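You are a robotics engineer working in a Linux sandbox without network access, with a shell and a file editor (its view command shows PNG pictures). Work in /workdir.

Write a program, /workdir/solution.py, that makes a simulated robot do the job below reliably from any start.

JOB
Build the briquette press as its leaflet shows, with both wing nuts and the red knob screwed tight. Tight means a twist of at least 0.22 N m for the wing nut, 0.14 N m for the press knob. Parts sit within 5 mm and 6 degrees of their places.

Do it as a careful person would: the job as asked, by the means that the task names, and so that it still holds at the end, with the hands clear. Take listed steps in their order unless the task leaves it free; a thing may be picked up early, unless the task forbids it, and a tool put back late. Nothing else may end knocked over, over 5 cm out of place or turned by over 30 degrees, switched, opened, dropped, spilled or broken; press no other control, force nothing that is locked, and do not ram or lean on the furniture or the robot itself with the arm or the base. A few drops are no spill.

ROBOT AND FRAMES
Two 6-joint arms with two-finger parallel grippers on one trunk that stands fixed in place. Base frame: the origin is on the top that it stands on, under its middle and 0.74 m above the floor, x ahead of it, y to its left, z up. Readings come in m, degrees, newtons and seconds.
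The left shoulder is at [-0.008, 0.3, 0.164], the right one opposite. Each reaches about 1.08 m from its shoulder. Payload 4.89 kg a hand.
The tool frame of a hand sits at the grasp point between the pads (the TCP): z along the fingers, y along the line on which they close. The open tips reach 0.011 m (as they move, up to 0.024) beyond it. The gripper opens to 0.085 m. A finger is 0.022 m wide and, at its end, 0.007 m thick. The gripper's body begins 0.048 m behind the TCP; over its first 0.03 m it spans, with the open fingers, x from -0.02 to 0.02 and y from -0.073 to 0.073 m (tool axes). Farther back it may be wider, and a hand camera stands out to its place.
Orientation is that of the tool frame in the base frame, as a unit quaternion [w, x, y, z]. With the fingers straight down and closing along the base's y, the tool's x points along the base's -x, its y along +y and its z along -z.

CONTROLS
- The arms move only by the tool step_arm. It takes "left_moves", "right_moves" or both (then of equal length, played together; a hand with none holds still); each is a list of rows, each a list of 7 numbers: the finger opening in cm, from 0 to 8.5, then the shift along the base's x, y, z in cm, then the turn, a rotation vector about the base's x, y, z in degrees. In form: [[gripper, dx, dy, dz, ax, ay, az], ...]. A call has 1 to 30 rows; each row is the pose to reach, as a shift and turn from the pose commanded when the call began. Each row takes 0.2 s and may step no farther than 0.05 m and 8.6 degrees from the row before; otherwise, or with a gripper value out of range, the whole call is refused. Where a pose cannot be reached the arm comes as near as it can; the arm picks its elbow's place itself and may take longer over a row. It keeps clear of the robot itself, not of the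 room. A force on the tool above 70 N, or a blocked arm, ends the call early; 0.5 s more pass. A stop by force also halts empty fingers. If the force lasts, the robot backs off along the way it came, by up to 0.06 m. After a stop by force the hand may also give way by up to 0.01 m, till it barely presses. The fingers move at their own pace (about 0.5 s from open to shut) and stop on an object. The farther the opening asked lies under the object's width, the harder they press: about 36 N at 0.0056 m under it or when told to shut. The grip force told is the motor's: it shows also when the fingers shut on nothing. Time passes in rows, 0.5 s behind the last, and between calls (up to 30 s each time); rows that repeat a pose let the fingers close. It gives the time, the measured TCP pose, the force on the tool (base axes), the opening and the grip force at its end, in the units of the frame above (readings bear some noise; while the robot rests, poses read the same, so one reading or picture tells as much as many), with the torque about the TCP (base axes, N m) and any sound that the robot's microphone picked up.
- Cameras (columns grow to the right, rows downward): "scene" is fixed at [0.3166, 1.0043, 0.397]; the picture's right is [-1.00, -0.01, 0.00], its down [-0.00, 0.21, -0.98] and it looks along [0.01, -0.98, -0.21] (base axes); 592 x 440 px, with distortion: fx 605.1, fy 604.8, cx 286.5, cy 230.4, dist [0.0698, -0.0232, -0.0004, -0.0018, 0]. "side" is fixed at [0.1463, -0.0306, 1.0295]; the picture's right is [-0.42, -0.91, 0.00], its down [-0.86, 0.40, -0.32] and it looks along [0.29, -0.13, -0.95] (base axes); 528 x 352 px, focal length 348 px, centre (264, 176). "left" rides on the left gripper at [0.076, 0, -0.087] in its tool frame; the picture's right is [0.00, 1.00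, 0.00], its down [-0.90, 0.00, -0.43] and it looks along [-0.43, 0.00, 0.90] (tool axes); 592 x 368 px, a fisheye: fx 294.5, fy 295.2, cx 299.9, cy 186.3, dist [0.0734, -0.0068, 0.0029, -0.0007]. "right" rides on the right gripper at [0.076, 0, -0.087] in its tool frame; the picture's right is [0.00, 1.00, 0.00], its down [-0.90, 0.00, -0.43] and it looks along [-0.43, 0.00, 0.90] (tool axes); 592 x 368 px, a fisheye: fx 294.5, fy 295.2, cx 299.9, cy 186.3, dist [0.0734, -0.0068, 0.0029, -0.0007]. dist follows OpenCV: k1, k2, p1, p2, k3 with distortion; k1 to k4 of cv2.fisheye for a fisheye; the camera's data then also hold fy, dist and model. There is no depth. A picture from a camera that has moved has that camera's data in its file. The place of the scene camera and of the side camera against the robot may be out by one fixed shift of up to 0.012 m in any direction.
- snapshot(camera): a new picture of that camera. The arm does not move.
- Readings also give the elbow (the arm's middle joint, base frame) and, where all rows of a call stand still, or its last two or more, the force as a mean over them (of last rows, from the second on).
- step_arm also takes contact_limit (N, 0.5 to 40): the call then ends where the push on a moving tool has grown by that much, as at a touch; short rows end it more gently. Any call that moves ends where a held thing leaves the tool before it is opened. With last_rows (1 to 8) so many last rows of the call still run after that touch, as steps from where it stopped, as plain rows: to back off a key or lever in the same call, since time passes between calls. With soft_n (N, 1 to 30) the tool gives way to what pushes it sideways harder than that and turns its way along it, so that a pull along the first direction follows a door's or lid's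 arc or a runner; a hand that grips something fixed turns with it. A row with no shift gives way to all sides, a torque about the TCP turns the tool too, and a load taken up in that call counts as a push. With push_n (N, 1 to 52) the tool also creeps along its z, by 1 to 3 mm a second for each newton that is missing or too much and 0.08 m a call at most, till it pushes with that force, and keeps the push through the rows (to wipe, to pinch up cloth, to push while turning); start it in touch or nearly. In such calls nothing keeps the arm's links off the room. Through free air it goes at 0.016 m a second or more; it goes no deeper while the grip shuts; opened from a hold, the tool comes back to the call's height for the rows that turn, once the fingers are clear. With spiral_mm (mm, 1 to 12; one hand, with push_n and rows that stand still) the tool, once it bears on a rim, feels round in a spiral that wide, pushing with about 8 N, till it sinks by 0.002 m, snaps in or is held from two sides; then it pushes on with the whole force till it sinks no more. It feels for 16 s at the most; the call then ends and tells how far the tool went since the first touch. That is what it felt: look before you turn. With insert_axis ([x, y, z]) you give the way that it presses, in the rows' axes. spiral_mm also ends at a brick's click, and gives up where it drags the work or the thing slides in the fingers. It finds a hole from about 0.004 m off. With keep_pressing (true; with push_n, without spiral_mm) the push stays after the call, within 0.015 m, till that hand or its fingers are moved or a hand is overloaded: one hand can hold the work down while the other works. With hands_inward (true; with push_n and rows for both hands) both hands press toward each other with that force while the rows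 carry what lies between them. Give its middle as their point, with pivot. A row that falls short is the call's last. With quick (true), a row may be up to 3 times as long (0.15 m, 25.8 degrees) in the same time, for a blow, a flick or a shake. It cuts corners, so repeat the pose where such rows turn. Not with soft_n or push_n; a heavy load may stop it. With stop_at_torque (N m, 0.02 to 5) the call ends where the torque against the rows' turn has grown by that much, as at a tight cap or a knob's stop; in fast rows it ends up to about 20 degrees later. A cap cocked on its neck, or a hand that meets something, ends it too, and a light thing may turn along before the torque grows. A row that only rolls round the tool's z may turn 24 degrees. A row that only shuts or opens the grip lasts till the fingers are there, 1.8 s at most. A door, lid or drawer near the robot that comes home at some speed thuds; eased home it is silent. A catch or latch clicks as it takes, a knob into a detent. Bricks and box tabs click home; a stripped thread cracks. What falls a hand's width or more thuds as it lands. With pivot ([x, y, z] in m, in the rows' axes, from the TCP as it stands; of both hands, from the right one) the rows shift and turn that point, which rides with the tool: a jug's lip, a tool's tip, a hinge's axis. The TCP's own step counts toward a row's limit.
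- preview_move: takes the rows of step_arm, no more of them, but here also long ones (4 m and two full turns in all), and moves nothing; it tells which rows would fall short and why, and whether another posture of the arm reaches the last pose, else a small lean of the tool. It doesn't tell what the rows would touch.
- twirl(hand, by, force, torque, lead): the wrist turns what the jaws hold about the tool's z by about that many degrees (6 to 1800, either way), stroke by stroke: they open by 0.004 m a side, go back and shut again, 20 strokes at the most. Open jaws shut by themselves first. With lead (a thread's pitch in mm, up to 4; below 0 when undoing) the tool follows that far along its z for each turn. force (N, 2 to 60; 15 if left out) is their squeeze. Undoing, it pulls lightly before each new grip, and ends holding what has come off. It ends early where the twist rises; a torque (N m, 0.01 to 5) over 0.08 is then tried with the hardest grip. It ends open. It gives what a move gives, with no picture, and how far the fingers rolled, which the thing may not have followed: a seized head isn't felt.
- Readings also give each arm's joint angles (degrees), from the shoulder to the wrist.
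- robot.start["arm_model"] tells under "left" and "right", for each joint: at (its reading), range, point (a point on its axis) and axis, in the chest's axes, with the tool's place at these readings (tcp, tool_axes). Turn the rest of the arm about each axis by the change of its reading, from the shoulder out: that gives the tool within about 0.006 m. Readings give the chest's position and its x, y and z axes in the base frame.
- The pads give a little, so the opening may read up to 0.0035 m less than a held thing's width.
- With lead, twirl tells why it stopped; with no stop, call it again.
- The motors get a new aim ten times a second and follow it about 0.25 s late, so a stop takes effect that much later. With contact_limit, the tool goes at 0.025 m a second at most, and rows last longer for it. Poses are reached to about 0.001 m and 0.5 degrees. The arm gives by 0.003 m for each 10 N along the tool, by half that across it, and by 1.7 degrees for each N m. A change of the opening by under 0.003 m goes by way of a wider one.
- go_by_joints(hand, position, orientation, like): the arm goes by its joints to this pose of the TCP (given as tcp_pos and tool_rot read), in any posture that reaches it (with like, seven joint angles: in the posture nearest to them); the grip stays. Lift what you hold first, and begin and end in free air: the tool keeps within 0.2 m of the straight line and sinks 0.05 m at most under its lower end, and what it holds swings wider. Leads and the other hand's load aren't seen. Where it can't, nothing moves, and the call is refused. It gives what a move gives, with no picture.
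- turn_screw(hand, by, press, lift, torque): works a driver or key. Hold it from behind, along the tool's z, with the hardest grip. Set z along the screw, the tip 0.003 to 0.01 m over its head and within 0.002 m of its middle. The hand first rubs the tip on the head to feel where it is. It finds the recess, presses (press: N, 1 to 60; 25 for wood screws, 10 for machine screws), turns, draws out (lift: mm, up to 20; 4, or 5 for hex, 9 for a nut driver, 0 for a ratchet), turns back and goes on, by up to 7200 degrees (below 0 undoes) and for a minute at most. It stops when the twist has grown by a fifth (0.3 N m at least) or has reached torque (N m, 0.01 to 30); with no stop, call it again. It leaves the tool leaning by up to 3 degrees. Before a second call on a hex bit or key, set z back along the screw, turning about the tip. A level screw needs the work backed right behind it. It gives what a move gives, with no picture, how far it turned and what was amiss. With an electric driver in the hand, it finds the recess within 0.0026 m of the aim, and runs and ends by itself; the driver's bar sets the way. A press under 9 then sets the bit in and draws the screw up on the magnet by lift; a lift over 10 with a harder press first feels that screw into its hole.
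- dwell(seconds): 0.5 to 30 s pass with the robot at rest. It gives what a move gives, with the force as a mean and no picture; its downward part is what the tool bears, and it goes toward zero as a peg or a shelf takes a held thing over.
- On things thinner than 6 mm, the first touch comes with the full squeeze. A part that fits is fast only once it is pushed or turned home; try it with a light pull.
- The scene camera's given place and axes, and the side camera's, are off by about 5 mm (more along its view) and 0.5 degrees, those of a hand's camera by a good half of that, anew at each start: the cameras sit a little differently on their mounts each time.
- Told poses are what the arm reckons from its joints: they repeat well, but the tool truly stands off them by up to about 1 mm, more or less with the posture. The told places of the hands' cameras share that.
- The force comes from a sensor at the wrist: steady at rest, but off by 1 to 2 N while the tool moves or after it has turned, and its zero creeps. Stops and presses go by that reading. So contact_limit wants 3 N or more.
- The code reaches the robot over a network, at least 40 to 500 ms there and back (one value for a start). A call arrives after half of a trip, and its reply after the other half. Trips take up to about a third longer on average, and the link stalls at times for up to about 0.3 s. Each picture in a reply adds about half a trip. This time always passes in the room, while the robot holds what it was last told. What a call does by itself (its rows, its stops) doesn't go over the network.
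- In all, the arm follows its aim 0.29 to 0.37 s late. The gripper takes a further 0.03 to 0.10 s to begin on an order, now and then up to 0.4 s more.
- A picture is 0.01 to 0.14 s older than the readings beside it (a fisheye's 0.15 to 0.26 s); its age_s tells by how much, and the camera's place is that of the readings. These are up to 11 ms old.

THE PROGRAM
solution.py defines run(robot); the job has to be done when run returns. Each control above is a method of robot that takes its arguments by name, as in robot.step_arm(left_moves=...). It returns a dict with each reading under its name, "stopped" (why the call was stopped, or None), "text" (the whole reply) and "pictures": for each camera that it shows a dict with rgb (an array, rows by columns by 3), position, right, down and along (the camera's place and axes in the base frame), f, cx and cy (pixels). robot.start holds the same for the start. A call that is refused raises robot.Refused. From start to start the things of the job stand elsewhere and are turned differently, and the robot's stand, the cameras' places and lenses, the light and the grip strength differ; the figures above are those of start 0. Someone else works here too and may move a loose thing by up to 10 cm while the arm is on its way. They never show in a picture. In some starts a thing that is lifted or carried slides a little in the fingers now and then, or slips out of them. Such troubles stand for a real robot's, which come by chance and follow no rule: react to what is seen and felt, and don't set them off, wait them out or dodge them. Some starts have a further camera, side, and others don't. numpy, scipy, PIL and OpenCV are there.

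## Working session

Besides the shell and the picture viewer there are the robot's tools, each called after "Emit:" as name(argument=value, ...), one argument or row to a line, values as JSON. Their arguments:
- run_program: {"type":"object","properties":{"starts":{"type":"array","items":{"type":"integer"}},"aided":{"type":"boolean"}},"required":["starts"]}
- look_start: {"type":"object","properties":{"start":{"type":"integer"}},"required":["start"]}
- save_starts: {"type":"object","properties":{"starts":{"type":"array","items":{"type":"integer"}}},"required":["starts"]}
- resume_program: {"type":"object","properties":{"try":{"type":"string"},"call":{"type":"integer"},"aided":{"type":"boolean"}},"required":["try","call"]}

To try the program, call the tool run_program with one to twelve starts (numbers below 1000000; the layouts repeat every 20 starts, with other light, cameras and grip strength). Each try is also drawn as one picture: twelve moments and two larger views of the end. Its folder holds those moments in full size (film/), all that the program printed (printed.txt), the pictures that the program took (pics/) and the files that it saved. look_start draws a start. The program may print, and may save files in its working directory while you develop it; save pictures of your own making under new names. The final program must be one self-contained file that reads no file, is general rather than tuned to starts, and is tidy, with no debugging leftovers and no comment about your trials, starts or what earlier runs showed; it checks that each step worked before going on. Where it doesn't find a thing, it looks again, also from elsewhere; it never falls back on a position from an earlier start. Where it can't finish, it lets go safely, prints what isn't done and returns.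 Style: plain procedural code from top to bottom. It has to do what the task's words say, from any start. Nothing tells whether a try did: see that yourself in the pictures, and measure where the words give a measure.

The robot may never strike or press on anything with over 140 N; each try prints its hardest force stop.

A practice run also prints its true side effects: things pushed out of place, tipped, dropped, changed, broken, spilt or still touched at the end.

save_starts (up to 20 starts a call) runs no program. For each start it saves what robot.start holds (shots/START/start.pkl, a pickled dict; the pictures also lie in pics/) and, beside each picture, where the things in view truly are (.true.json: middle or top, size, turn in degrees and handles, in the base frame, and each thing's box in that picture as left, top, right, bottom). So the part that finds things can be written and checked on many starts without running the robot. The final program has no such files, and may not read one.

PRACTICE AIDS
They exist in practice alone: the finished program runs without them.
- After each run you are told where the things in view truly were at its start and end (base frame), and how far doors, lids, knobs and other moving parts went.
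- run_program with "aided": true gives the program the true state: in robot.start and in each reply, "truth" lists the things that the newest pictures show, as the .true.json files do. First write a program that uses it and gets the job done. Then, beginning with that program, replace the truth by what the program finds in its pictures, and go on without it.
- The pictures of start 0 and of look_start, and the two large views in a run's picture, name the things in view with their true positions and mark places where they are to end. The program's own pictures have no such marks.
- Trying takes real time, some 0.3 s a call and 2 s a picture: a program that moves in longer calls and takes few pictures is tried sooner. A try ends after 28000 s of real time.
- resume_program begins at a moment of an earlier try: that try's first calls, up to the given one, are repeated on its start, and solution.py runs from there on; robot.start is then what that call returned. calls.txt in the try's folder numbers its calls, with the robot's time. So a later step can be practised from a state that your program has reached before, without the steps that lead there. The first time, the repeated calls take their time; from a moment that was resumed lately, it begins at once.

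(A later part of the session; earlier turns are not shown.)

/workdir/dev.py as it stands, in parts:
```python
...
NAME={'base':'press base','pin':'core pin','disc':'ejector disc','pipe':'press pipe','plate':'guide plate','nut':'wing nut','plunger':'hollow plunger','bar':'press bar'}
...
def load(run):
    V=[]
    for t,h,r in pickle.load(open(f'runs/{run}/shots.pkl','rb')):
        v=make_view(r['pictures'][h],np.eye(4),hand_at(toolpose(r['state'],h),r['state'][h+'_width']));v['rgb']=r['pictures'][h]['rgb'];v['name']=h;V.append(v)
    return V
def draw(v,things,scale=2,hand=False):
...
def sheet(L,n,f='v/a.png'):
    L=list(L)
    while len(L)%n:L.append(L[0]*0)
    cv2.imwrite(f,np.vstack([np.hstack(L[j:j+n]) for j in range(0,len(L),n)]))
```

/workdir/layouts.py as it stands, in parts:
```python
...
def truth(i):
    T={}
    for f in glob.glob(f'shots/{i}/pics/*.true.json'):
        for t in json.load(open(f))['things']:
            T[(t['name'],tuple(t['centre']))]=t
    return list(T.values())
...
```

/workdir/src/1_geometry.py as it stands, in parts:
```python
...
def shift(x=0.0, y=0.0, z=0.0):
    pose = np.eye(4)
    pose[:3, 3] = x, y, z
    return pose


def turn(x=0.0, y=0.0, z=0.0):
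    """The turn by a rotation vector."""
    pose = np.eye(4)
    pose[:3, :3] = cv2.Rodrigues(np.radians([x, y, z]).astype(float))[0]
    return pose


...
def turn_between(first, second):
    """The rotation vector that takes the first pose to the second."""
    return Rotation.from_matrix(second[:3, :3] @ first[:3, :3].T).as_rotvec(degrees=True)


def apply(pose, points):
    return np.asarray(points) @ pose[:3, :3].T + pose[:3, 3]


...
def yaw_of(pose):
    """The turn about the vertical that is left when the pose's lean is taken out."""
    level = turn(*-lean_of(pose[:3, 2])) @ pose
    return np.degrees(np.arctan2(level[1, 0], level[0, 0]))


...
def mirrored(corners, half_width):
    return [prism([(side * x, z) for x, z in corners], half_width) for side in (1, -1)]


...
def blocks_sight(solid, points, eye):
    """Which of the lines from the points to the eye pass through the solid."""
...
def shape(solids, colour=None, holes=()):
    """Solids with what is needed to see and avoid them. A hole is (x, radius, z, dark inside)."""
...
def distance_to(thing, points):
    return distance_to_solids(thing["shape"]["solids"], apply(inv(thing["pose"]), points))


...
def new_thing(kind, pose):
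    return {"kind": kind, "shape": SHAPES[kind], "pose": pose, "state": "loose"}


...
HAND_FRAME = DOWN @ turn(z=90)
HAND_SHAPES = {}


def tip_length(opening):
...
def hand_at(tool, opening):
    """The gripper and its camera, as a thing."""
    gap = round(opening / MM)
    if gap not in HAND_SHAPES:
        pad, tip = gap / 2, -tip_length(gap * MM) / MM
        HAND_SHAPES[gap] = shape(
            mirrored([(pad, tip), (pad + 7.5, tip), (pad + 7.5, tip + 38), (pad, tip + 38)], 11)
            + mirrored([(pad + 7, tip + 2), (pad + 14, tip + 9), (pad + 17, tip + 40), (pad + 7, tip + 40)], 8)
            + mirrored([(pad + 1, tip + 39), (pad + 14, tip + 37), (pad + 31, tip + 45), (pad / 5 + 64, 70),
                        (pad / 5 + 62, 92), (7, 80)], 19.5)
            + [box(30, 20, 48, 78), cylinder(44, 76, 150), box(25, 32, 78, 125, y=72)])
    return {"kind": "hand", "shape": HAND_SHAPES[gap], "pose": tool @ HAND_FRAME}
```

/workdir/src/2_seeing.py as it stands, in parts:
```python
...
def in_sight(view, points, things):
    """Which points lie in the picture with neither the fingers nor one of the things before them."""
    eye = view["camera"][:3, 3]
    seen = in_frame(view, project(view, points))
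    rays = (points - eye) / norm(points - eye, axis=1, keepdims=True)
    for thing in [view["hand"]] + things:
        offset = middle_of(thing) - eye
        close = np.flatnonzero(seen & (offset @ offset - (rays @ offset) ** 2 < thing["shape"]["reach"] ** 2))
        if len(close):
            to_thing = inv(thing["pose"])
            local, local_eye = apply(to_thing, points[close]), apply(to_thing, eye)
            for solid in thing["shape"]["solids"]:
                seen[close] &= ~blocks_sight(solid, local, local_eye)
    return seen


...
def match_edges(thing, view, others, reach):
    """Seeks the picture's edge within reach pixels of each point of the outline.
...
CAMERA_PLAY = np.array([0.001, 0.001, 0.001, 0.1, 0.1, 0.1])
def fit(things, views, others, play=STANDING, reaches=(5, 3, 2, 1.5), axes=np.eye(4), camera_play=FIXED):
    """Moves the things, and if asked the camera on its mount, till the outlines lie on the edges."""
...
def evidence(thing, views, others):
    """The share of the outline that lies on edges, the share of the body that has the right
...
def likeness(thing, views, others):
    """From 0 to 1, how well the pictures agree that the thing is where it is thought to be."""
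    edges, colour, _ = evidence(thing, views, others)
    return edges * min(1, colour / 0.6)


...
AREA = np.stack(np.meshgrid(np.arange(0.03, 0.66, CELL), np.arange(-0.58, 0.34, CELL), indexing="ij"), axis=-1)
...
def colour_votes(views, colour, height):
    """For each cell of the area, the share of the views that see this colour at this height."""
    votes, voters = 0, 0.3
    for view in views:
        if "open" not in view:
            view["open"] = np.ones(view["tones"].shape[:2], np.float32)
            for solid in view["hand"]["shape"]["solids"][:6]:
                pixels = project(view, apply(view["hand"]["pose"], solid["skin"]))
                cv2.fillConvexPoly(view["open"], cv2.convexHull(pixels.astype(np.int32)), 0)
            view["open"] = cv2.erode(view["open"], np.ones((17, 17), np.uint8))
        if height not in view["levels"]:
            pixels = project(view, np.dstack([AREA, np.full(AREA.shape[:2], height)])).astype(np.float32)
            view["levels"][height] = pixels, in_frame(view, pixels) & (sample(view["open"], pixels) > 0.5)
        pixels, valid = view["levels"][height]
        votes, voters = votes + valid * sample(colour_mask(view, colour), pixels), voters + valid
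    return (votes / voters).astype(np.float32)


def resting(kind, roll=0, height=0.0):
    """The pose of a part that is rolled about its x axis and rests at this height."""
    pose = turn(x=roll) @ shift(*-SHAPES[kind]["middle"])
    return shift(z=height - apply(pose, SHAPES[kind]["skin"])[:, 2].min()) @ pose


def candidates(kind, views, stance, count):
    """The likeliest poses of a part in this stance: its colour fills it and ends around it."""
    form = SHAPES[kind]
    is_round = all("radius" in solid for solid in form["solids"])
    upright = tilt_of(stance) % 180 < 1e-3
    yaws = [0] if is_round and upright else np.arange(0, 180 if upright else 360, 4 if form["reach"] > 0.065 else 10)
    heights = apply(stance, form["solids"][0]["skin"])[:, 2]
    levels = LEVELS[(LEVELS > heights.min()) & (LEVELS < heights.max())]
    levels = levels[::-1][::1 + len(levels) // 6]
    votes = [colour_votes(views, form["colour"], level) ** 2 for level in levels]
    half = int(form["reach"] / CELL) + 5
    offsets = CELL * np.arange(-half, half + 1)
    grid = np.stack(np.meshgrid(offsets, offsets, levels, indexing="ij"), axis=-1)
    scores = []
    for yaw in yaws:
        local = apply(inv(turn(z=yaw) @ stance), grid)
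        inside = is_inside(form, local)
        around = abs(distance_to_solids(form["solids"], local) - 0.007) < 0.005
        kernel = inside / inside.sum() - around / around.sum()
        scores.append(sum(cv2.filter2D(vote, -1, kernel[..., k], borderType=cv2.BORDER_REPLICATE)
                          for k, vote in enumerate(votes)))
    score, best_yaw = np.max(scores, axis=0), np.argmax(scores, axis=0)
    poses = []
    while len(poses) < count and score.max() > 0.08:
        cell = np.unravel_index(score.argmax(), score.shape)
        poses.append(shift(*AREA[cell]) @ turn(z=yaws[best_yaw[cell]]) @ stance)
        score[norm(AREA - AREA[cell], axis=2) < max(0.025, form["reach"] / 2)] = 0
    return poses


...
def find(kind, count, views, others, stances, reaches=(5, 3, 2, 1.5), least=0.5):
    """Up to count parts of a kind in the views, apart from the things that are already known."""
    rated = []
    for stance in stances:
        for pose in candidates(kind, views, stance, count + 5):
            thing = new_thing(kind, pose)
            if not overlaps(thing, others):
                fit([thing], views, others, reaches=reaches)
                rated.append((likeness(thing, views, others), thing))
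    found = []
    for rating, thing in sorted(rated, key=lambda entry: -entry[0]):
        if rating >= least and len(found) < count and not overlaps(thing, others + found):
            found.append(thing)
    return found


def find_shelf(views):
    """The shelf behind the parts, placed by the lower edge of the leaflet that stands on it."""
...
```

```bash
cd /workdir && python - <<'E'
import re
p='src/1_geometry.py';s=open(p).read()
s=s.replace("mirrored([(pad + 7, tip + 2), (pad + 14, tip + 9), (pad + 17, tip + 40), (pad + 7, tip + 40)], 8)","mirrored([(pad + 7, tip + 8), (pad + 14, tip + 18), (pad + 17, tip + 40), (pad + 7, tip + 40)], 8)")
open(p,'w').write(s)
p='src/2_seeing.py';s=open(p).read()
s=s.replace("""            for solid in thing["shape"]["solids"]:
                seen[close] &= ~blocks_sight(solid, local, local_eye)""","""            for solid in thing["shape"]["solids"][:FINGER_SOLIDS]:
                seen[close] &= ~blocks_sight(solid, local, local_eye)""")
s=s.replace('view["hand"]["shape"]["solids"][:6]','view["hand"]["shape"]["solids"][:FINGER_SOLIDS]')
open(p,'w').write(s)
p='src/1_geometry.py';s=open(p).read()
s=s.replace("HAND_SHAPES = {}\n","HAND_SHAPES = {}\nFINGER_SOLIDS = 6\n")
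open(p,'w').write(s)
E
python t_survey.py 1 11; ls runs/004_start0/pics | head -50; cat layouts.py
```

```text
start 1 cpu 3.7 7.5 1.6 shelf 0.548 0.0 [array([-1.67, -0.58,  3.03,  0.17,  0.02,  0.07]), array([-1.38,  3.06,  7.76, -0.27, -0.27, -0.38])]
   bas 1.5 73/96|pla 2.1 59/95|bar 1.9 86/90|rac [524.  55.] 62/90|pin 2.3 77/66|pin 1.7 73/73|pin 2.2 53/70|plu 1.6 87/79|plu 1.4 88/92|plu 1.7 85/83|pip 1.6 76/72|pip 1.6 66/75|pip [220. 116.] 55/62|dis 1.4 83/80|dis 1.5 67/83|dis [616. -86.] 53/94|kno [ 444. -329.] 88/99|nut [ 337. -440.] 81/85|nut 1.4 82/91 [('bar', 0.15), ('rack', 0.46), ('pipe', 0.21), ('disc', 0.46), ('knob', 0.07)]
start 11 cpu 3.2 7.2 1.1 shelf 0.548 0.0 [array([-0.23, -2.32,  2.2 ,  0.51,  0.19,  0.28]), array([-0.07,  3.46, -0.74,  0.2 , -0.13, -0.04])]
   bas 1.1 90/95|pla 0.9 77/97|bar 1.4 92/87|rac [510. 114.] 63/97|pin 0.9 87/62|pin 1.2 86/71|pin 2.1 86/72|plu 1.4 92/95|plu 1.4 90/87|plu 1.4 91/96|pip 0.7 83/74|pip 0.6 84/78|pip 0.6 80/80|dis 0.3 92/88|dis 1.3 87/82|dis 1.1 85/81|kno [ 442. -367.] 91/98|nut [ 257. -336.] 83/89|nut 0.9 79/93 [('bar', 0.02), ('rack', 0.44), ('plunger', 0.06), ('pipe', 0.45), ('disc', 0.39), ('knob', 0.04)]
000_left.json
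000_left.png
000_right.json
000_right.png
000_scene.json
000_scene.png
000_side.json
000_side.png
003_left.json
003_left.png
006_left.json
006_left.png
008_left.json
008_left.png
010_left.json
010_left.png
013_left.json
013_left.png
015_left.json
015_left.png
017_left.json
017_left.png
020_left.json
020_left.png
022_left.json
022_left.png
025_left.json
025_left.png
027_left.json
027_left.png
029_left.json
029_left.png
032_left.json
032_left.png
034_left.json
034_left.png
037_left.json
037_left.png
039_left.json
039_left.png
042_left.json
042_left.png
044_left.json
044_left.png
047_left.json
047_left.png
049_left.json
049_left.png
052_left.json
052_left.png
import json,glob,numpy as np,cv2
def truth(i):
    T={}
    for f in glob.glob(f'shots/{i}/pics/*.true.json'):
        for t in json.load(open(f))['things']:
            T[(t['name'],tuple(t['centre']))]=t
    return list(T.values())
if __name__=='__main__':
    by={}
    tiles=[]
    for i in range(20):
        im=np.full((300,400,3),255,np.uint8)
        T=truth(i)
        for t in T:
            by.setdefault(t['name'],[]).append(t['centre']+[t['yaw']]+t['size']+t['foot_top_z'])
            c=np.array(t['centre'][:2]);a=np.radians(t['yaw']);u=np.array([np.cos(a),np.sin(a)]);v=np.array([-u[1],u[0]])
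            P=[c+sx*u*t['size'][0]/2+sy*v*t['size'][1]/2 for sx,sy in[(1,1),(1,-1),(-1,-1),(-1,1)]]
            Q=np.array([[(0.28-p[1])*480,(0.65-p[0])*480] for p in P]).astype(np.int32)
            col={'press base':(0,160,0),'guide plate':(200,0,0),'press bar':(30,60,140),'press knob':(0,0,255),'wing nut':(0,200,220),'hollow plunger':(60,140,200),'press pipe':(60,60,60),'ejector disc':(200,180,180),'core pin':(200,0,200)}.get(t['name'],(0,0,0))
            cv2.fillPoly(im,[Q],col)
        cv2.putText(im,f'{i} n={len(T)}',(5,20),0,.6,(0,0,0),1);cv2.rectangle(im,(0,0),(399,299),(0,0,0))
        tiles.append(im)
    cv2.imwrite('v/layouts.png',np.vstack([np.hstack(tiles[j:j+5]) for j in range(0,20,5)]))
    np.set_printoptions(suppress=True,linewidth=200)
    for k,v in by.items():
        v=np.array(v);print(k,len(v));print('  ',v.min(0));print('  ',v.max(0))
```

View /workdir/v/a.png

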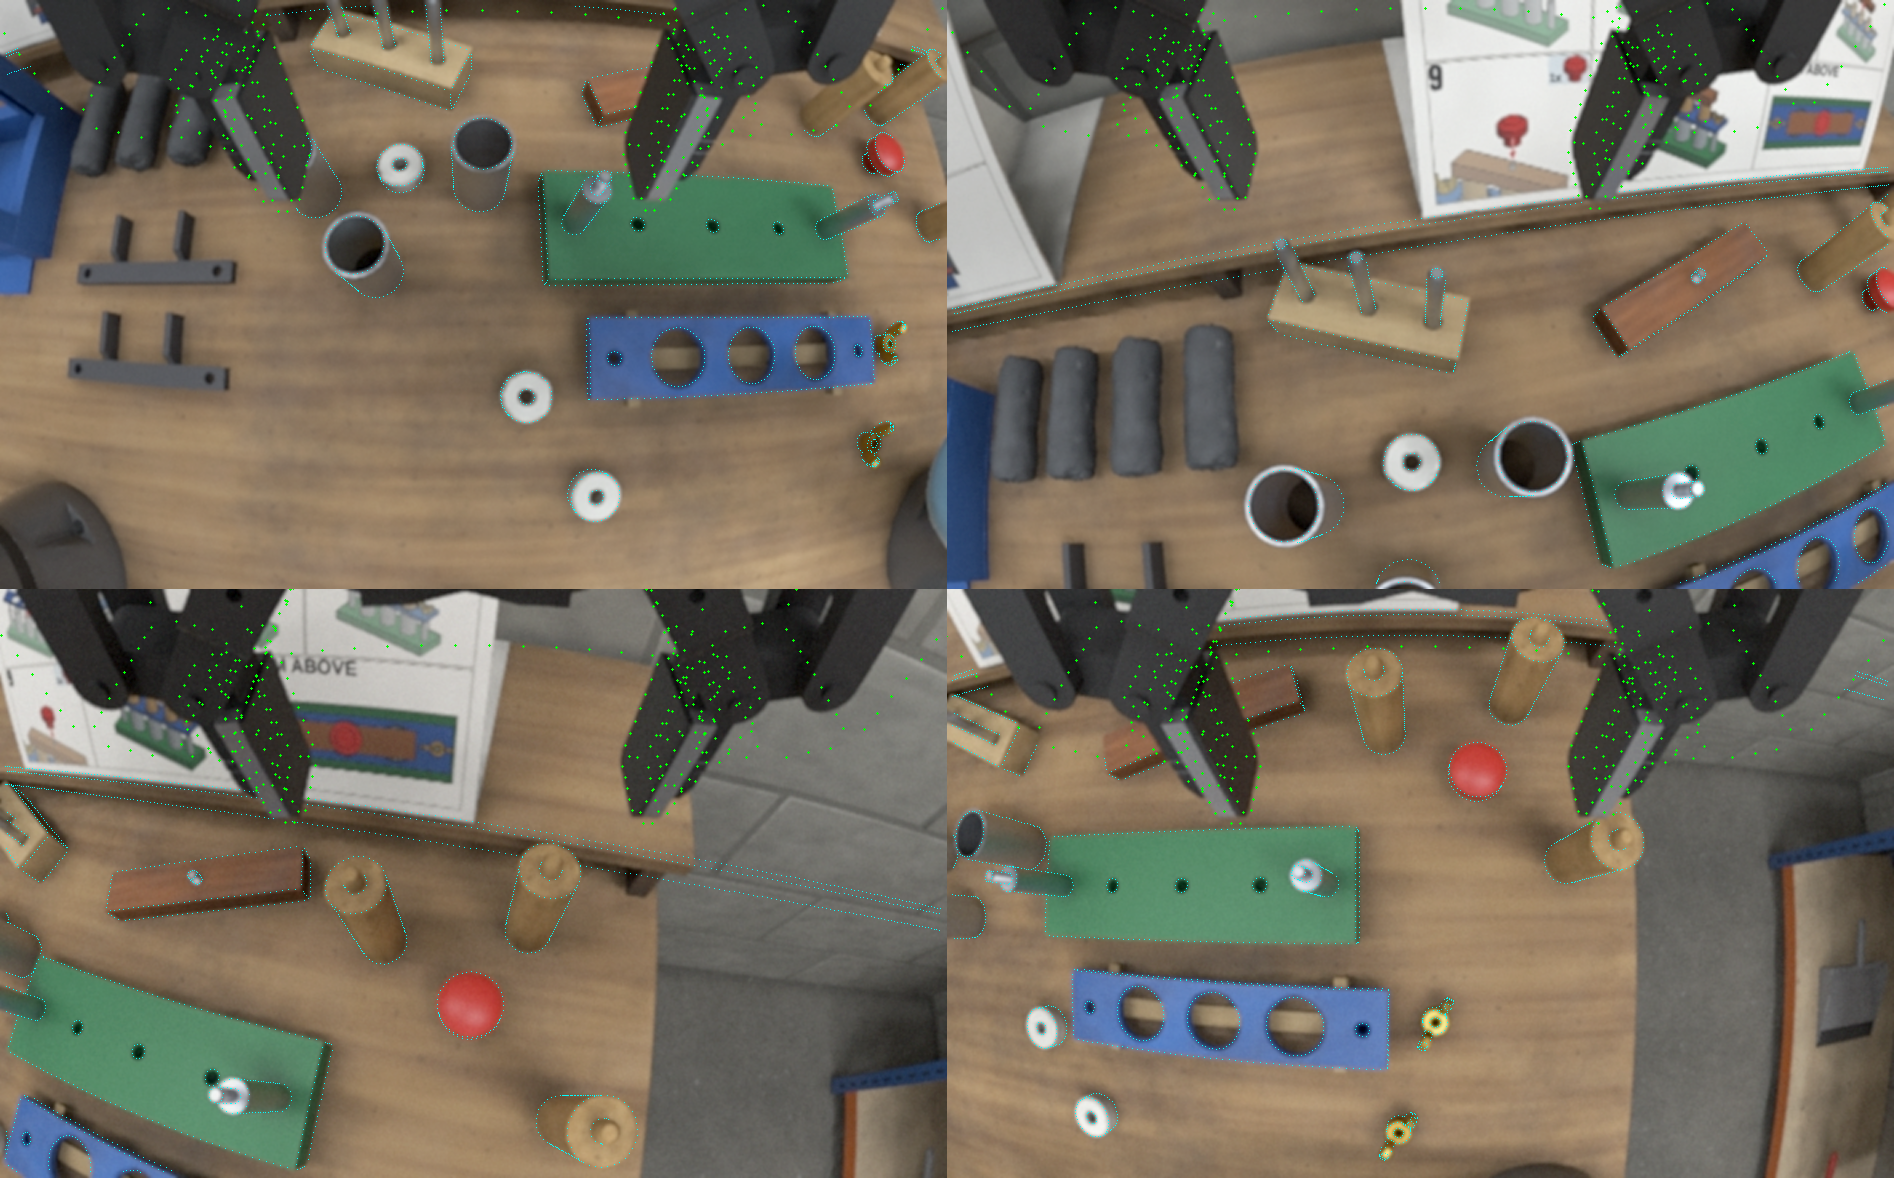

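```bash
cd /workdir && cat > t_survey.py <<'E'
from dev import *
for s in map(int,sys.argv[1:]):
    V=load(f'008_start{s}');t0=time.process_time()
    W=[new_thing('base',candidates('base',V,resting('base'),1)[0]),new_thing('plate',candidates('plate',V,resting('plate',0,.012),1)[0])]
    for h in('left','right'): fit(W,[v for v in V if v['name']==h],[],reaches=(9,7,5,3,2,1.5),camera_play=CAMERA_PLAY)
    for v in V: v['levels']={};v.pop('open')
    t1=time.process_time();extra=[]
    sh=find_shelf(V)
    for k,n in(('bar',1),('rack',1),('plunger',3),('disc',3),('pipe',3),('knob',1),('nut',2)):
        F=find(k,n+1,V,W+[sh],[resting(k)],least=0);W+=F[:n];extra+=[(k,round(float(likeness(f,V,W+[sh])),2)) for f in F[n:]]
        if k=='rack': W+=[new_thing('pin',F[0]['pose']@shift(x,0,.005)) for x in(-.044,0,.044)]
    t2=time.process_time()
    T=truth(s)
    for h in('left','right'):
        fit(W,[v for v in V if v['name']==h],[sh],reaches=(3,2,1.5),camera_play=CAMERA_PLAY)
        E=[]
        for t in W:
            e=[np.array(x['centre'][:2])-t['pose'][:2,3] for x in T if x['name']==NAME.get(t['kind'])]
            e=[x*1000 for x in e if norm(x)<.01]
            if e and (t['pose'][1,3]>-.2 if h=='left' else t['pose'][1,3]<-.05):E+=e
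        print('  ',h,np.mean(E,0),np.std(E,0),end='')
    fit(W,V,[sh],reaches=(2,))
    print('\nstart',s,'cpu %.1f %.1f %.1f'%(t1-t0,t2-t1,time.process_time()-t2),'shelf %.3f %.1f'%(sh['pose'][0,3],yaw_of(sh['pose'])),*[np.r_[(inv(v['told'])@v['camera'])[:3,3]*1000,turn_between(np.eye(4),inv(v['told'])@v['camera'])] for v in(V[0],V[-1])])
    o=[]
    for t in W:
        e=min([norm(np.array(x['centre'][:2])-t['pose'][:2,3]) for x in T if x['name']==NAME.get(t['kind'])]+[9])*1000
        ev=evidence(t,V,W+[sh]);o.append('%s %s %d/%d'%(t['kind'][:3],'' if e<3 else (t['pose'][:2,3]*1000).round(),ev[0]*100,ev[1]*100))
    print('  ','|'.join(o),extra)
    pickle.dump([(t['kind'],t['pose']) for t in W+[sh]],open(f'v/world{s}.pkl','wb'))
sheet([draw(V[i],W+[sh],1.6,True) for i in(2,3,6,7)],2)
E
python - <<'E'
p='/workdir/src/2_seeing.py';s=open(p).read()
s=s.replace('''def candidates(kind, views, stance, count):
    """The likeliest poses of a part in this stance: its colour fills it and ends around it."""''','''def candidates(kind, views, stance, count, others=()):
    """The likeliest poses of a part in this stance: its colour fills it and ends around it."""''')
s=s.replace('''    poses = []
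    while''','''    for other in others:
        height = 0.08 if other["kind"] == "shelf" else apply(stance, form["middle"])[2]
        score[distance_to(other, np.dstack([AREA, np.full(AREA.shape[:2], height)])) < -0.002] = 0
    poses = []
    while''')
s=s.replace("candidates(kind, views, stance, count + 5)","candidates(kind, views, stance, count + 4, others)")
open(p,'w').write(s)
E
(python t_survey.py 1 2 3 4 6 9 > v/o1.txt &  python t_survey.py 11 12 14 16 17 19 > v/o2.txt; wait); cat v/o1.txt v/o2.txt
```

```text
   left [-0.31  0.01] [0.38 0.32]   right [-1.34  1.11] [0.27 0.29]
start 1 cpu 3.6 6.9 1.7 shelf 0.548 0.0 [-1.7  -0.6   3.02  0.17  0.02  0.07] [-1.39  3.05  7.76 -0.27 -0.27 -0.38]
   bas  73/96|pla  59/95|bar  87/90|rac [524.  55.] 62/90|pin  77/66|pin  75/73|pin  52/70|plu  87/79|plu  88/92|plu  85/83|dis  85/79|dis  82/80|dis  68/83|pip  77/72|pip  66/72|pip [331. 182.] 58/24|kno [ 444. -329.] 88/99|nut [ 337. -440.] 81/85|nut  82/91 [('bar', 0.17), ('rack', 0.46), ('pipe', 0.54), ('knob', 0.07)]
   left [ 1.74 -0.37] [2.53 0.53]   right [ 2.51 -0.19] [0.13 0.38]
start 2 cpu 3.5 8.6 1.8 shelf 0.545 0.0 [-0.12 -0.57 -0.57  0.11 -0.19 -0.23] [-0.41  1.11 -2.52 -0.12 -0.33  0.21]
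   bas  60/91|pla  56/94|bar  64/85|rac [500. 110.] 48/92|pin [497.  65.] 42/56|pin [500. 108.] 49/70|pin  62/74|plu  79/92|plu  72/80|plu  68/87|dis  74/86|dis  62/84|dis  59/79|pip  59/86|pip  52/68|pip  68/72|kno [ 360. -368.] 49/66|nut [ 202. -313.] 71/93|nut  73/92 [('bar', 0.03), ('rack', 0.43), ('plunger', 0.02), ('pipe', 0.55), ('knob', 0.39)]
   left [-1.11  0.15] [0.27 0.33]   right [0.14 0.34] [0.17 0.28]
start 3 cpu 3.3 7.3 1.7 shelf 0.554 0.0 [ 1.77  0.59  0.1   0.12 -0.09  0.02] [ 0.11  0.97  5.48 -0.   -0.05 -0.14]
   bas  93/95|pla  71/97|bar  90/87|rac [513.  52.] 53/97|pin  78/73|pin  76/81|pin  80/70|plu  91/96|plu  93/91|plu  90/96|dis  89/79|dis  79/82|dis  86/85|pip  93/69|pip  91/71|pip [244. 257.] 54/66|kno [ 346. -347.] 34/91|nut [ 270. -429.] 85/88|nut  86/94 [('bar', 0.39), ('rack', 0.35), ('plunger', 0.01), ('pipe', 0.44), ('knob', 0.26)]
   left [0.01 0.31] [0.33 0.47]   right [ 0.84 -0.87] [0.35 0.34]
start 4 cpu 3.3 8.7 1.5 shelf 0.553 -1.2 [-0.03  0.21 -2.2   0.27 -0.17  0.  ] [-0.06  0.98 -1.74  0.37 -0.11 -0.04]
   bas  80/94|pla  81/96|bar  85/88|rac [532. 132.] 47/92|pin  66/73|pin  63/67|pin  59/72|plu  91/90|plu  92/92|plu  87/90|dis  73/81|dis  54/81|dis  62/82|pip  58/65|pip  57/65|pip [245. 258.] 44/67|kno [ 355. -368.] 90/99|nut  80/94|nut [ 194. -368.] 58/73 [('bar', 0.02), ('rack', 0.43), ('plunger', 0.01), ('pipe', 0.45), ('knob', 0.03)]
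   left [0.31 0.6 ] [0.4  0.36]   right [ 0.02 -0.36] [0.36 0.35]
start 6 cpu 3.5 7.0 1.1 shelf 0.548 0.0 [ 1.56 -1.15 -2.96  0.27 -0.01 -0.12] [ 1.43  1.74  6.29 -0.25 -0.23 -0.31]
   bas  88/93|pla  81/97|bar  92/87|rac [ 443. -454.] 63/36|pin [ 455. -497.] 66/99|pin [ 442. -454.] 64/20|pin [ 434. -411.] 66/0|plu  89/87|plu  86/82|plu [ 414. -391.] 62/43|dis  34/82|dis  76/81|dis  56/84|pip  69/77|pip  71/73|pip  65/75|kno [ 360. -391.] 48/87|nut [ 265. -406.] 81/95|nut  83/93 [('bar', 0.38), ('rack', 0.54), ('pipe', 0.59), ('nut', 0.01)]
   left [-0.04 -0.27] [0.4  0.27]   right [-1.14  0.71] [0.29 0.42]
start 9 cpu 3.7 7.7 1.6 shelf 0.551 -1.2 [ 1.21 -0.34 -3.87 -0.01 -0.   -0.23] [ 0.04 -0.63 -2.71  0.24 -0.01  0.15]
   bas  68/95|pla  62/94|bar  81/86|rac [495.  64.] 63/95|pin  75/64|pin  67/71|pin  62/61|plu  86/93|plu  85/83|plu  83/78|dis  84/80|dis  80/79|dis  65/81|pip  58/78|pip  67/74|pip  61/69|kno [ 412. -430.] 87/99|nut [ 314. -450.] 76/86|nut  78/92 [('bar', 0.02), ('rack', 0.4), ('pipe', 0.64), ('knob', 0.06), ('nut', 0.01)]
   left [0.51 0.69] [0.7  0.48]   right [1.05 0.2 ] [0.22 0.41]
start 11 cpu 3.6 7.3 1.9 shelf 0.548 0.0 [-0.24 -2.33  2.2   0.51  0.19  0.28] [-0.07  3.47 -0.74  0.2  -0.13 -0.04]
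   bas  90/95|pla  77/97|bar  92/87|rac [510. 114.] 62/97|pin  88/62|pin  87/71|pin  86/72|plu  92/95|plu  90/87|plu  91/96|dis  86/82|dis  84/81|dis  92/88|pip  83/74|pip  84/78|pip  79/80|kno [ 442. -367.] 90/98|nut [ 257. -336.] 83/89|nut  79/93 [('bar', 0.04), ('rack', 0.47), ('plunger', 0.06), ('pipe', 0.45), ('knob', 0.04)]
   left [-0.72  0.8 ] [0.29 0.33]   right [-0.24  1.08] [0.38 0.31]
start 12 cpu 3.5 8.4 1.8 shelf 0.548 0.0 [-0.36  1.41 -5.83  0.11 -0.04  0.  ] [ 2.79  0.34 -0.31  0.33 -0.17  0.18]
   bas  92/96|pla  80/98|bar  92/84|rac [522. 102.] 66/97|pin  88/76|pin  87/77|pin  72/70|plu  91/97|plu  91/89|plu  88/91|dis  89/84|dis  85/84|dis  84/84|pip  94/76|pip  92/82|pip  93/80|kno [ 341. -299.] 90/97|nut [ 285. -404.] 85/95|nut  83/94 [('bar', 0.02), ('rack', 0.6), ('plunger', 0.02), ('pipe', 0.56)]
   left [0.32 0.41] [0.42 0.36]   right [-0.1   0.04] [0.35 0.43]
start 14 cpu 3.5 7.7 2.0 shelf 0.554 0.0 [-0.27 -1.51 -1.2   0.26 -0.19  0.04] [ 0.99  0.75 -1.66 -0.06  0.23 -0.24]
   bas  91/95|pla  73/96|bar  95/90|rac [500.  54.] 60/96|pin  91/67|pin  90/73|pin  86/67|plu  91/94|plu  89/73|plu  87/89|dis  88/82|dis  90/84|dis  80/0|pip  93/80|pip  89/73|pip [244. 145.] 40/56|kno [ 337. -296.] 89/98|nut [ 186. -354.] 82/91|nut  79/87 [('bar', 0.03), ('rack', 0.35), ('plunger', 0.0), ('pipe', 0.39)]
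   left [ 0.78 -0.4 ] [2.31 0.47]   right [0.56 0.79] [0.28 0.34]
start 16 cpu 3.9 8.0 1.9 shelf 0.548 0.0 [ 1.15 -2.17 -2.12  0.05 -0.45  0.24] [ 2.07  2.9   1.49  0.33 -0.01 -0.2 ]
   bas  85/95|pla  59/98|bar  91/86|rac [522. 119.] 59/89|pin  80/79|pin [524. 118.] 46/63|pin [523. 163.] 50/43|plu  87/93|plu  87/93|plu  82/80|dis  88/82|dis  87/80|dis  85/83|pip  88/68|pip  85/66|pip [244. 257.] 63/65|kno [ 466. -396.] 38/91|nut  83/92|nut [ 119. -298.] 56/72 [('bar', 0.06), ('rack', 0.39), ('plunger', 0.02), ('pipe', 0.53), ('knob', 0.08)]
   left [-0.3  -0.96] [0.58 0.47]   right [-0.32  0.62] [0.42 0.15]
start 17 cpu 3.7 6.5 1.8 shelf 0.551 0.0 [-3.41 -0.9   4.31 -0.09 -0.22  0.02] [ 2.81  1.78 -1.43  0.14 -0.11  0.09]
   bas  80/96|pla  62/96|bar  90/88|rac [528.  55.] 66/95|pin  65/75|pin  66/83|pin  71/84|plu  92/96|plu  91/96|plu  85/91|dis  85/80|dis  76/85|dis  81/82|pip  72/79|pip  68/72|pip  67/76|kno [ 325. -332.] 87/99|nut  83/93|nut [ 205. -437.] 74/92 [('bar', 0.05), ('rack', 0.57), ('plunger', 0.01), ('pipe', 0.45), ('knob', 0.07)]
   left [0.22 0.62] [0.6  0.34]   right [1.29 0.4 ] [0.56 0.4 ]
start 19 cpu 2.6 7.0 1.6 shelf 0.548 0.0 [-0.81  3.57  1.68  0.11 -0.06  0.46] [-1.8  -0.23 -3.01  0.13 -0.07  0.25]
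   bas  84/94|pla  79/96|bar  89/84|rac [ 423. -356.] 68/55|pin [ 408. -397.] 77/0|pin [ 422. -353.] 78/1|pin [ 436. -313.] 63/0|plu  84/94|plu [ 419. -442.] 67/25|dis [212. 164.] 37/87|dis  82/85|dis  77/86|pip  79/74|pip  77/77|pip  74/79|kno [ 349. -323.] 82/98|nut  80/92|nut [ 223. -367.] 67/72 [('bar', 0.04), ('rack', 0.61), ('pipe', 0.6)]
```

```bash
cd /workdir && cat > t_show.py <<'E'
from dev import *
L=[]
for a in sys.argv[1:]:
    s,i=map(int,a.split(':'))
    V=load(f'008_start{s}');W=[new_thing(k,p) for k,p in pickle.load(open(f'v/world{s}.pkl','rb'))]
    fit(W[:2],[v for v in V if v['name']==V[i]['name']],[],reaches=(9,7,5,3,2,1.5),camera_play=CAMERA_PLAY)
    L.append(draw(V[i],W,1.5))
sheet(L,2)
E
python t_show.py 2:3 3:2 6:7 14:2 16:3 19:2
```

```text
(no output)
```

View /workdir/v/a.png

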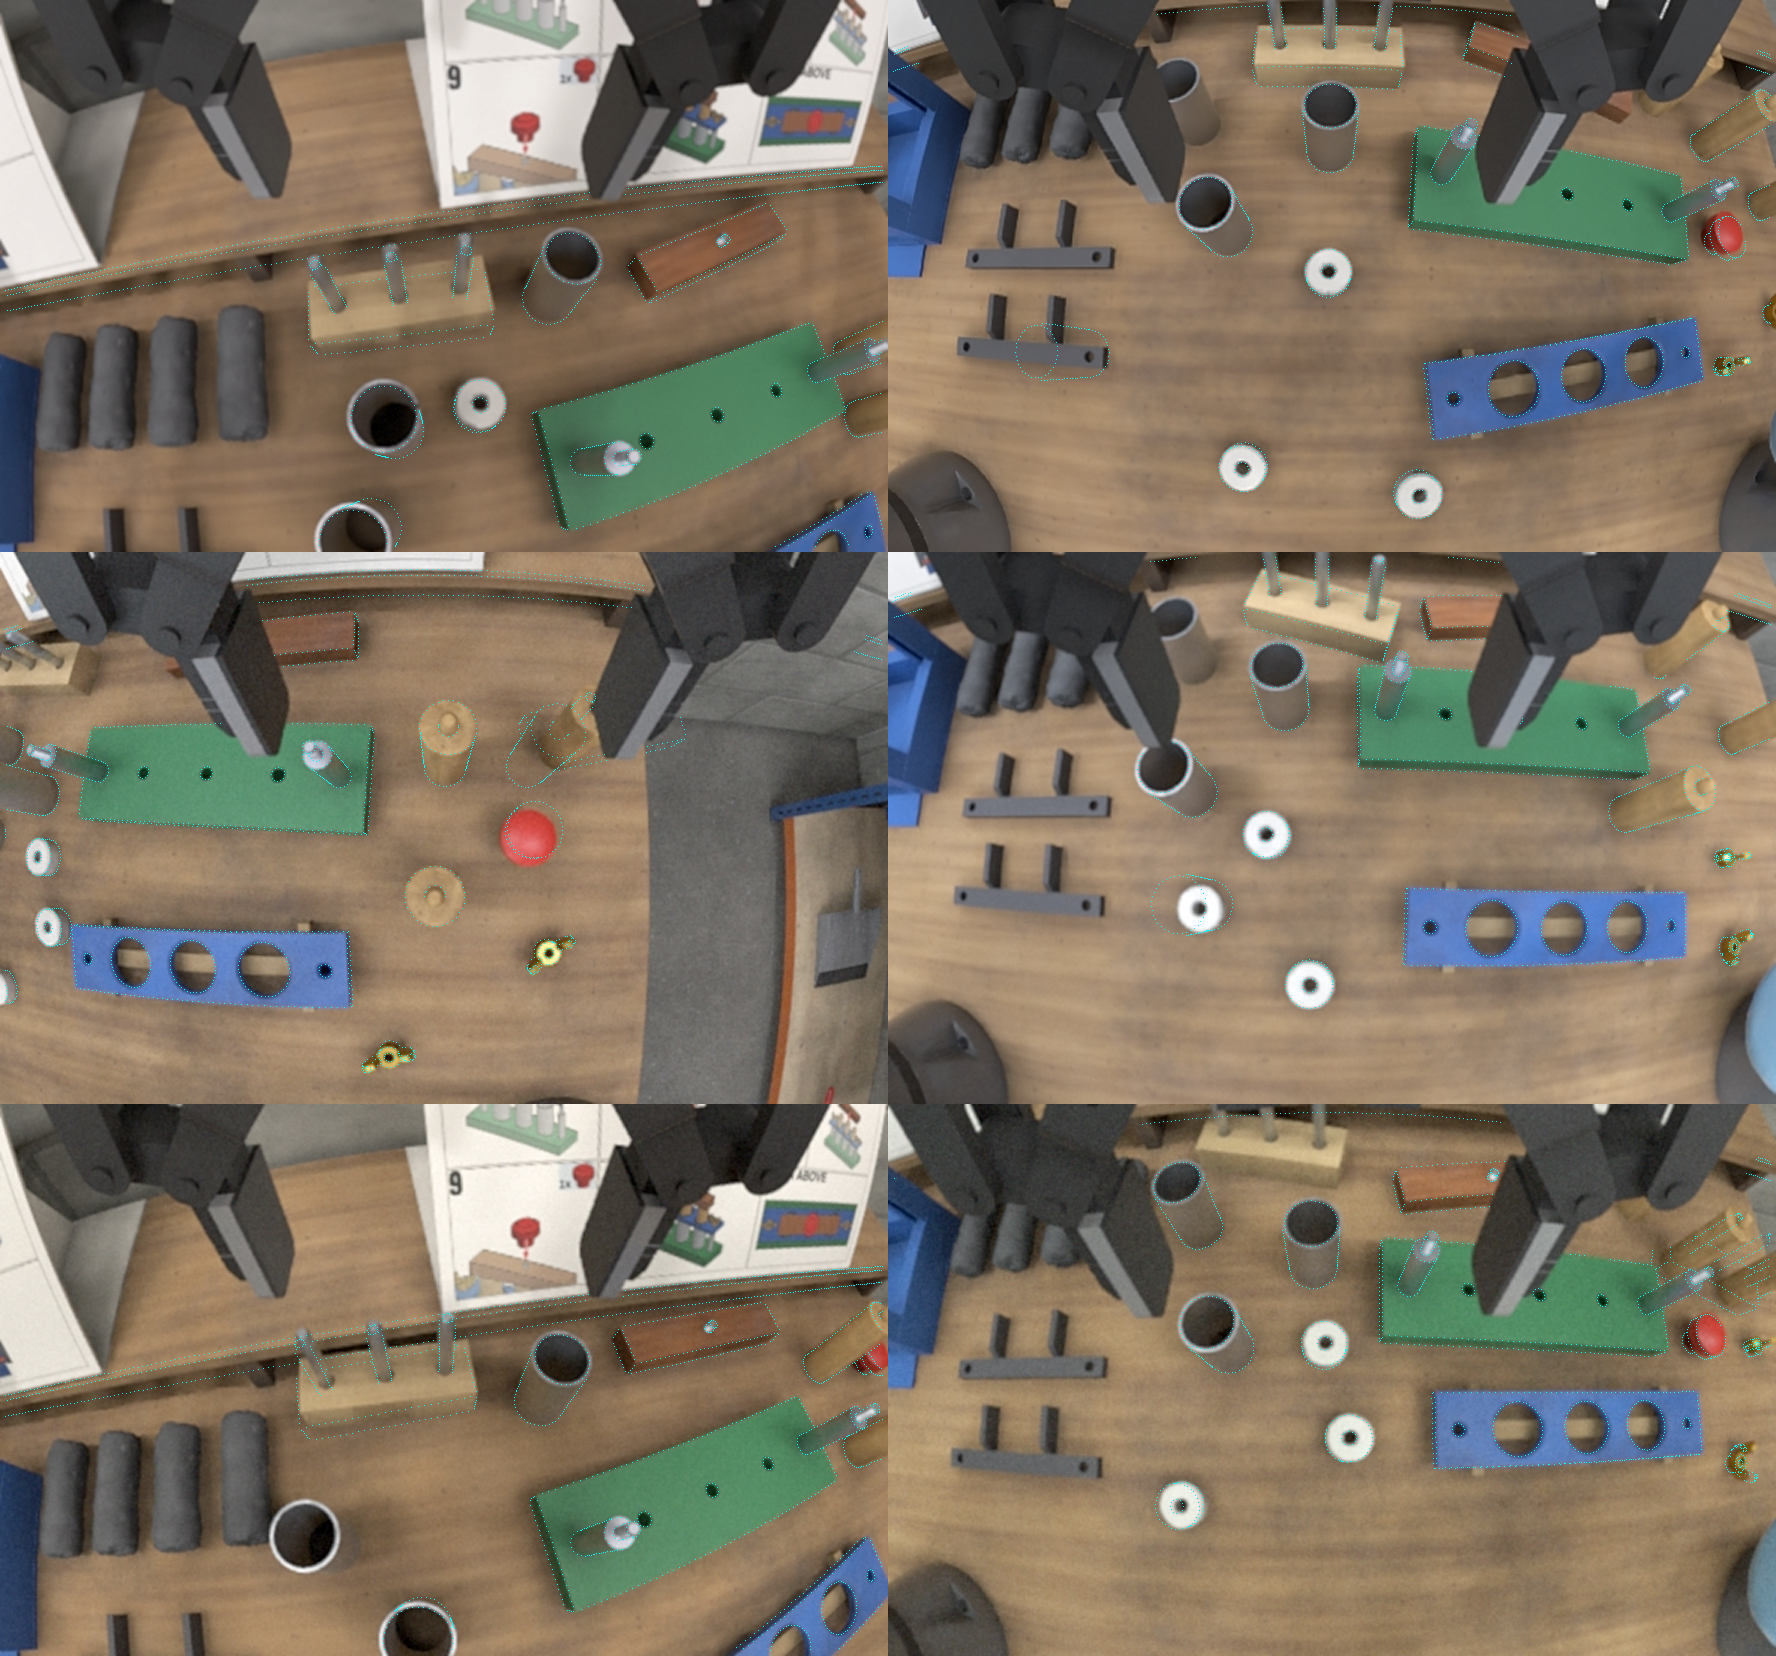

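```bash
cd /workdir && cat > t_noise.py <<'E'
from dev import *
for s in (1,2,3,4,6,9,11,12,14,16,17,19):
    V=load(f'008_start{s}')
    o=[]
    for v in (V[2],V[7]):
        d=cv2.blur(v['detail'],(1,3));g=np.abs(np.diff(d,axis=1)).reshape(-1,3)
        d=cv2.blur(v['detail'],(3,1));g2=np.abs(np.diff(d,axis=0)).reshape(-1,3)
        o.append((np.median(g,0)*1480).round());o.append((np.median(g2,0)*1480).round())
    print(s,*o)
# rack dims
for s in (11,12,14,17,9):
    V=load(f'008_start{s}')[:5];W=[new_thing(k,p) for k,p in pickle.load(open(f'v/world{s}.pkl','rb'))]
    fit(W[:2],V,[],reaches=(9,7,5,3,2,1.5),camera_play=CAMERA_PLAY)
    pins=[t for t in W if t['kind']=='pin'];fit(pins,V,[W[3]])
    c=np.mean([p['pose'][:3,3] for p in pins],0);d=pins[2]['pose'][:3,3]-pins[0]['pose'][:3,3]
    R=[]
    for L in (63,64,65,66,67,68):
        for w in (17,18,19,20,21,22):
            for h in (28,29,30,31,32):
                t=dict(W[3],shape=shape([box(L,w,0,h)]),pose=shift(*c[:2])@turn(z=np.degrees(np.arctan2(d[1],d[0]))))
                sc=[]
                for v in V:
                    _,o,cn,_=match_edges(t,v,[],2);sc+=list(np.minimum(cn,.1)*np.exp(-o**2))
                R.append((round(np.mean(sc),4),L,w,h))
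    print(sorted(R)[::-1][:3],norm(d))
E
python t_noise.py
```

```text
1 [23. 19. 26.] [26. 20. 27.] [19. 15. 20.] [22. 15. 20.]
2 [12.  9. 13.] [17. 10. 13.] [18. 14. 19.] [22. 14. 19.]
3 [12.  8. 13.] [17.  9. 13.] [13.  8. 11.] [18.  9. 12.]
4 [12.  9. 12.] [18.  9. 12.] [13.  9. 12.] [18. 10. 13.]
6 [12.  9. 14.] [18. 10. 14.] [22. 18. 25.] [26. 19. 26.]
9 [24. 21. 29.] [27. 21. 28.] [16. 13. 17.] [20. 13. 17.]
11 [11.  9. 13.] [16.  9. 13.] [15. 12. 17.] [19. 12. 17.]
12 [14. 11. 17.] [19. 11. 17.] [23. 19. 28.] [26. 19. 28.]
14 [13. 10. 14.] [18. 11. 14.] [12.  9. 12.] [16. 10. 12.]
16 [22. 18. 26.] [25. 18. 26.] [13. 10. 14.] [18. 10. 14.]
17 [15. 12. 17.] [19. 12. 17.] [26. 21. 28.] [29. 22. 28.]
19 [25. 20. 29.] [27. 20. 30.] [24. 19. 28.] [27. 20. 29.]
[(np.float64(0.0587), 65, 22, 32), (np.float64(0.0574), 66, 22, 32), (np.float64(0.0514), 67, 22, 32)] 0.08773327184315524
[(np.float64(0.0565), 66, 21, 32), (np.float64(0.0559), 65, 21, 32), (np.float64(0.0522), 66, 21, 31)] 0.08781664231798032
[(np.float64(0.0527), 66, 22, 32), (np.float64(0.0523), 66, 21, 32), (np.float64(0.0517), 65, 22, 32)] 0.0881388733090446
[(np.float64(0.0484), 66, 21, 32), (np.float64(0.0477), 65, 21, 32), (np.float64(0.0474), 65, 22, 32)] 0.0878018828317761
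[(np.float64(0.0579), 66, 22, 32), (np.float64(0.0573), 65, 22, 32), (np.float64(0.057), 66, 21, 32)] 0.08805948903877485
```

```bash
cd /workdir && sed -i 's/for h in (28,29,30,31,32)/for h in (31,32,33,34,35,36,37)/; s/for L in (63,64,65,66,67,68)/for L in (64,65,66,67)/; s/for w in (17,18,19,20,21,22)/for w in (18,19,20,21,22)/; s/^for s in (1,2,3,4,6,9,11,12,14,16,17,19)/for s in ()/' t_noise.py && python t_noise.py; ls runs/004_start0 runs/010_start0 runs/011_start0; python - <<'E'
import pickle
for r in ('004','005','006','007','009','010','011'):
    try: S=pickle.load(open(f'/workdir/runs/{r}_start0/shots.pkl','rb'))
    except Exception as e: print(r,e);continue
    print(r,[(i,t,c,x.get('state',{}).get(c+'_tcp_pos')) for i,(t,c,x) in enumerate(S)])
E
```

```text
[(np.float64(0.072), 65, 22, 34), (np.float64(0.0703), 66, 22, 34), (np.float64(0.0701), 65, 22, 35)] 0.08773327184315524
[(np.float64(0.0769), 65, 22, 35), (np.float64(0.0755), 65, 22, 36), (np.float64(0.0703), 65, 22, 34)] 0.08781664231798032
[(np.float64(0.0758), 65, 22, 35), (np.float64(0.0729), 65, 22, 36), (np.float64(0.0712), 65, 22, 34)] 0.0881388733090446
[(np.float64(0.0673), 65, 22, 35), (np.float64(0.0649), 65, 22, 34), (np.float64(0.0643), 66, 22, 35)] 0.0878018828317761
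[(np.float64(0.0793), 65, 22, 35), (np.float64(0.0766), 65, 22, 34), (np.float64(0.0746), 66, 22, 34)] 0.08805948903877485
runs/004_start0:
calls.txt
film
film.png
pics
printed.txt
shots.pkl
solution.py

runs/010_start0:
calls.txt
film
film.png
pics
printed.txt
shots.pkl
solution.py

runs/011_start0:
calls.txt
film
film.png
pics
printed.txt
shots.pkl
solution.py
004 [(0, 'base', 'left', [0.3769, -0.131, 0.3193]), (1, 'base', 'left', [0.4161, -0.131, 0.1747]), (2, 'base', 'left', [0.473, -0.1311, 0.2109]), (3, 'base', 'left', [0.3617, -0.1309, 0.1693]), (4, 'base', 'left', [0.404, -0.1297, 0.2223]), (5, 'base', 'left', [0.4049, -0.1287, 0.2232]), (6, 'base', 'left', [0.4049, -0.0442, 0.2029]), (7, 'base', 'left', [0.4114, -0.1229, 0.2514]), (8, 'base', 'left', [0.3667, -0.167, 0.2158]), (9, 'base', 'left', [0.4031, -0.1324, 0.223]), (10, 'base', 'left', [0.4056, -0.1329, 0.2229]), (11, 'base', 'left', [0.4047, -0.2027, 0.2101]), (12, 'base', 'left', [0.2896, -0.1304, 0.1628]), (13, 'pipes', 'left', [0.3799, 0.0895, 0.15]), (14, 'pipes', 'left', [0.367, 0.0711, 0.1498]), (15, 'pipes', 'left', [0.3459, 0.0729, 0.1498]), (16, 'pins', 'left', [0.5241, 0.1242, 0.1761]), (17, 'pins', 'left', [0.5083, 0.1014, 0.1758]), (18, 'pins', 'left', [0.4912, 0.114, 0.1787]), (19, 'plate', 'left', [0.2672, -0.1004, 0.1495]), (20, 'plate', 'left', [0.2559, -0.1165, 0.15]), (21, 'plate', 'left', [0.233, -0.1218, 0.1496]), (22, 'grip', 'left', [0.3498, 0.3497, 0.3008]), (23, 'grip', 'left', [0.3498, 0.3497, 0.3008]), (24, 'grip', 'left', [0.3499, 0.3497, 0.3008]), (25, 'grip', 'left', [0.3498, 0.3496, 0.3008]), (26, 'grip', 'left', [0.3498, 0.3496, 0.3008]), (27, 'grip', 'left', [0.3498, 0.3497, 0.3008]), (28, 'base', 'right', [0.3767, -0.1315, 0.3193]), (29, 'base', 'right', [0.4167, -0.1307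, 0.1744]), (30, 'base', 'right', [0.4721, -0.1316, 0.2114]), (31, 'base', 'right', [0.4041, -0.1321, 0.2235]), (32, 'base', 'right', [0.4048, -0.1328, 0.2225]), (33, 'base', 'right', [0.4052, -0.2494, 0.1849]), (34, 'base', 'right', [0.4114, -0.1381, 0.2518]), (35, 'base', 'right', [0.4031, -0.1298, 0.2225]), (36, 'base', 'right', [0.4051, -0.1295, 0.2226]), (37, 'nut', 'right', [0.3874, -0.3698, 0.1502]), (38, 'nut', 'right', [0.3646, -0.3849, 0.1507]), (39, 'nut', 'right', [0.3437, -0.2985, 0.1493]), (40, 'plunger', 'right', [0.514, -0.3007, 0.1865]), (41, 'plunger', 'right', [0.4888, -0.3039, 0.1888]), (42, 'plunger', 'right', [0.4756, -0.2613, 0.1807]), (43, 'bar', 'right', [0.5176, -0.07, 0.15]), (44, 'bar', 'right', [0.4939, -0.0851, 0.1499]), (45, 'bar', 'right', [0.474, 0.0011, 0.1503]), (46, 'nutclose', 'right', [0.3853, -0.3504, 0.0596])]
005 [(0, 'above', 'left', None), (1, 'above', 'left', None), (2, 'above', 'left', None), (3, 'above', 'left', None), (4, 'above', 'left', None), (5, 'above', 'left', None), (6, 'above', 'left', None), (7, 'above', 'left', None), (8, 'above', 'left', None), (9, '', 'left', None), (10, 'above', 'left', None), (11, '', 'left', None)]
006 [(0, 'above', 'left', None), (1, 'above', 'left', None), (2, 'above', 'left', None), (3, 'above', 'left', None), (4, 'above', 'left', None), (5, '', 'left', None), (6, 'above', 'right', None), (7, '', 'right', None), (8, '', 'right', None)]
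007 [(0, '', 'side', None), (1, '', 'left', None), (2, '', 'left', None), (3, '', 'left', None), (4, '', 'left', None), (5, '', 'right', None), (6, '', 'right', None), (7, '', 'right', None), (8, '', 'right', None)]
009 [(0, '', 'left', None), (1, '', 'left', None), (2, '', 'right', None), (3, '', 'right', None), (4, '', 'right', None)]
010 [(0, '', 'right', None)]
011 [(0, 'above', 'right', None), (1, 'above', 'right', None), (2, 'above', 'right', None), (3, '', 'right', None), (4, 'above', 'right', None), (5, '', 'right', None), (6, 'above', 'right', None), (7, '', 'right', None), (8, '', 'right', None)]
```

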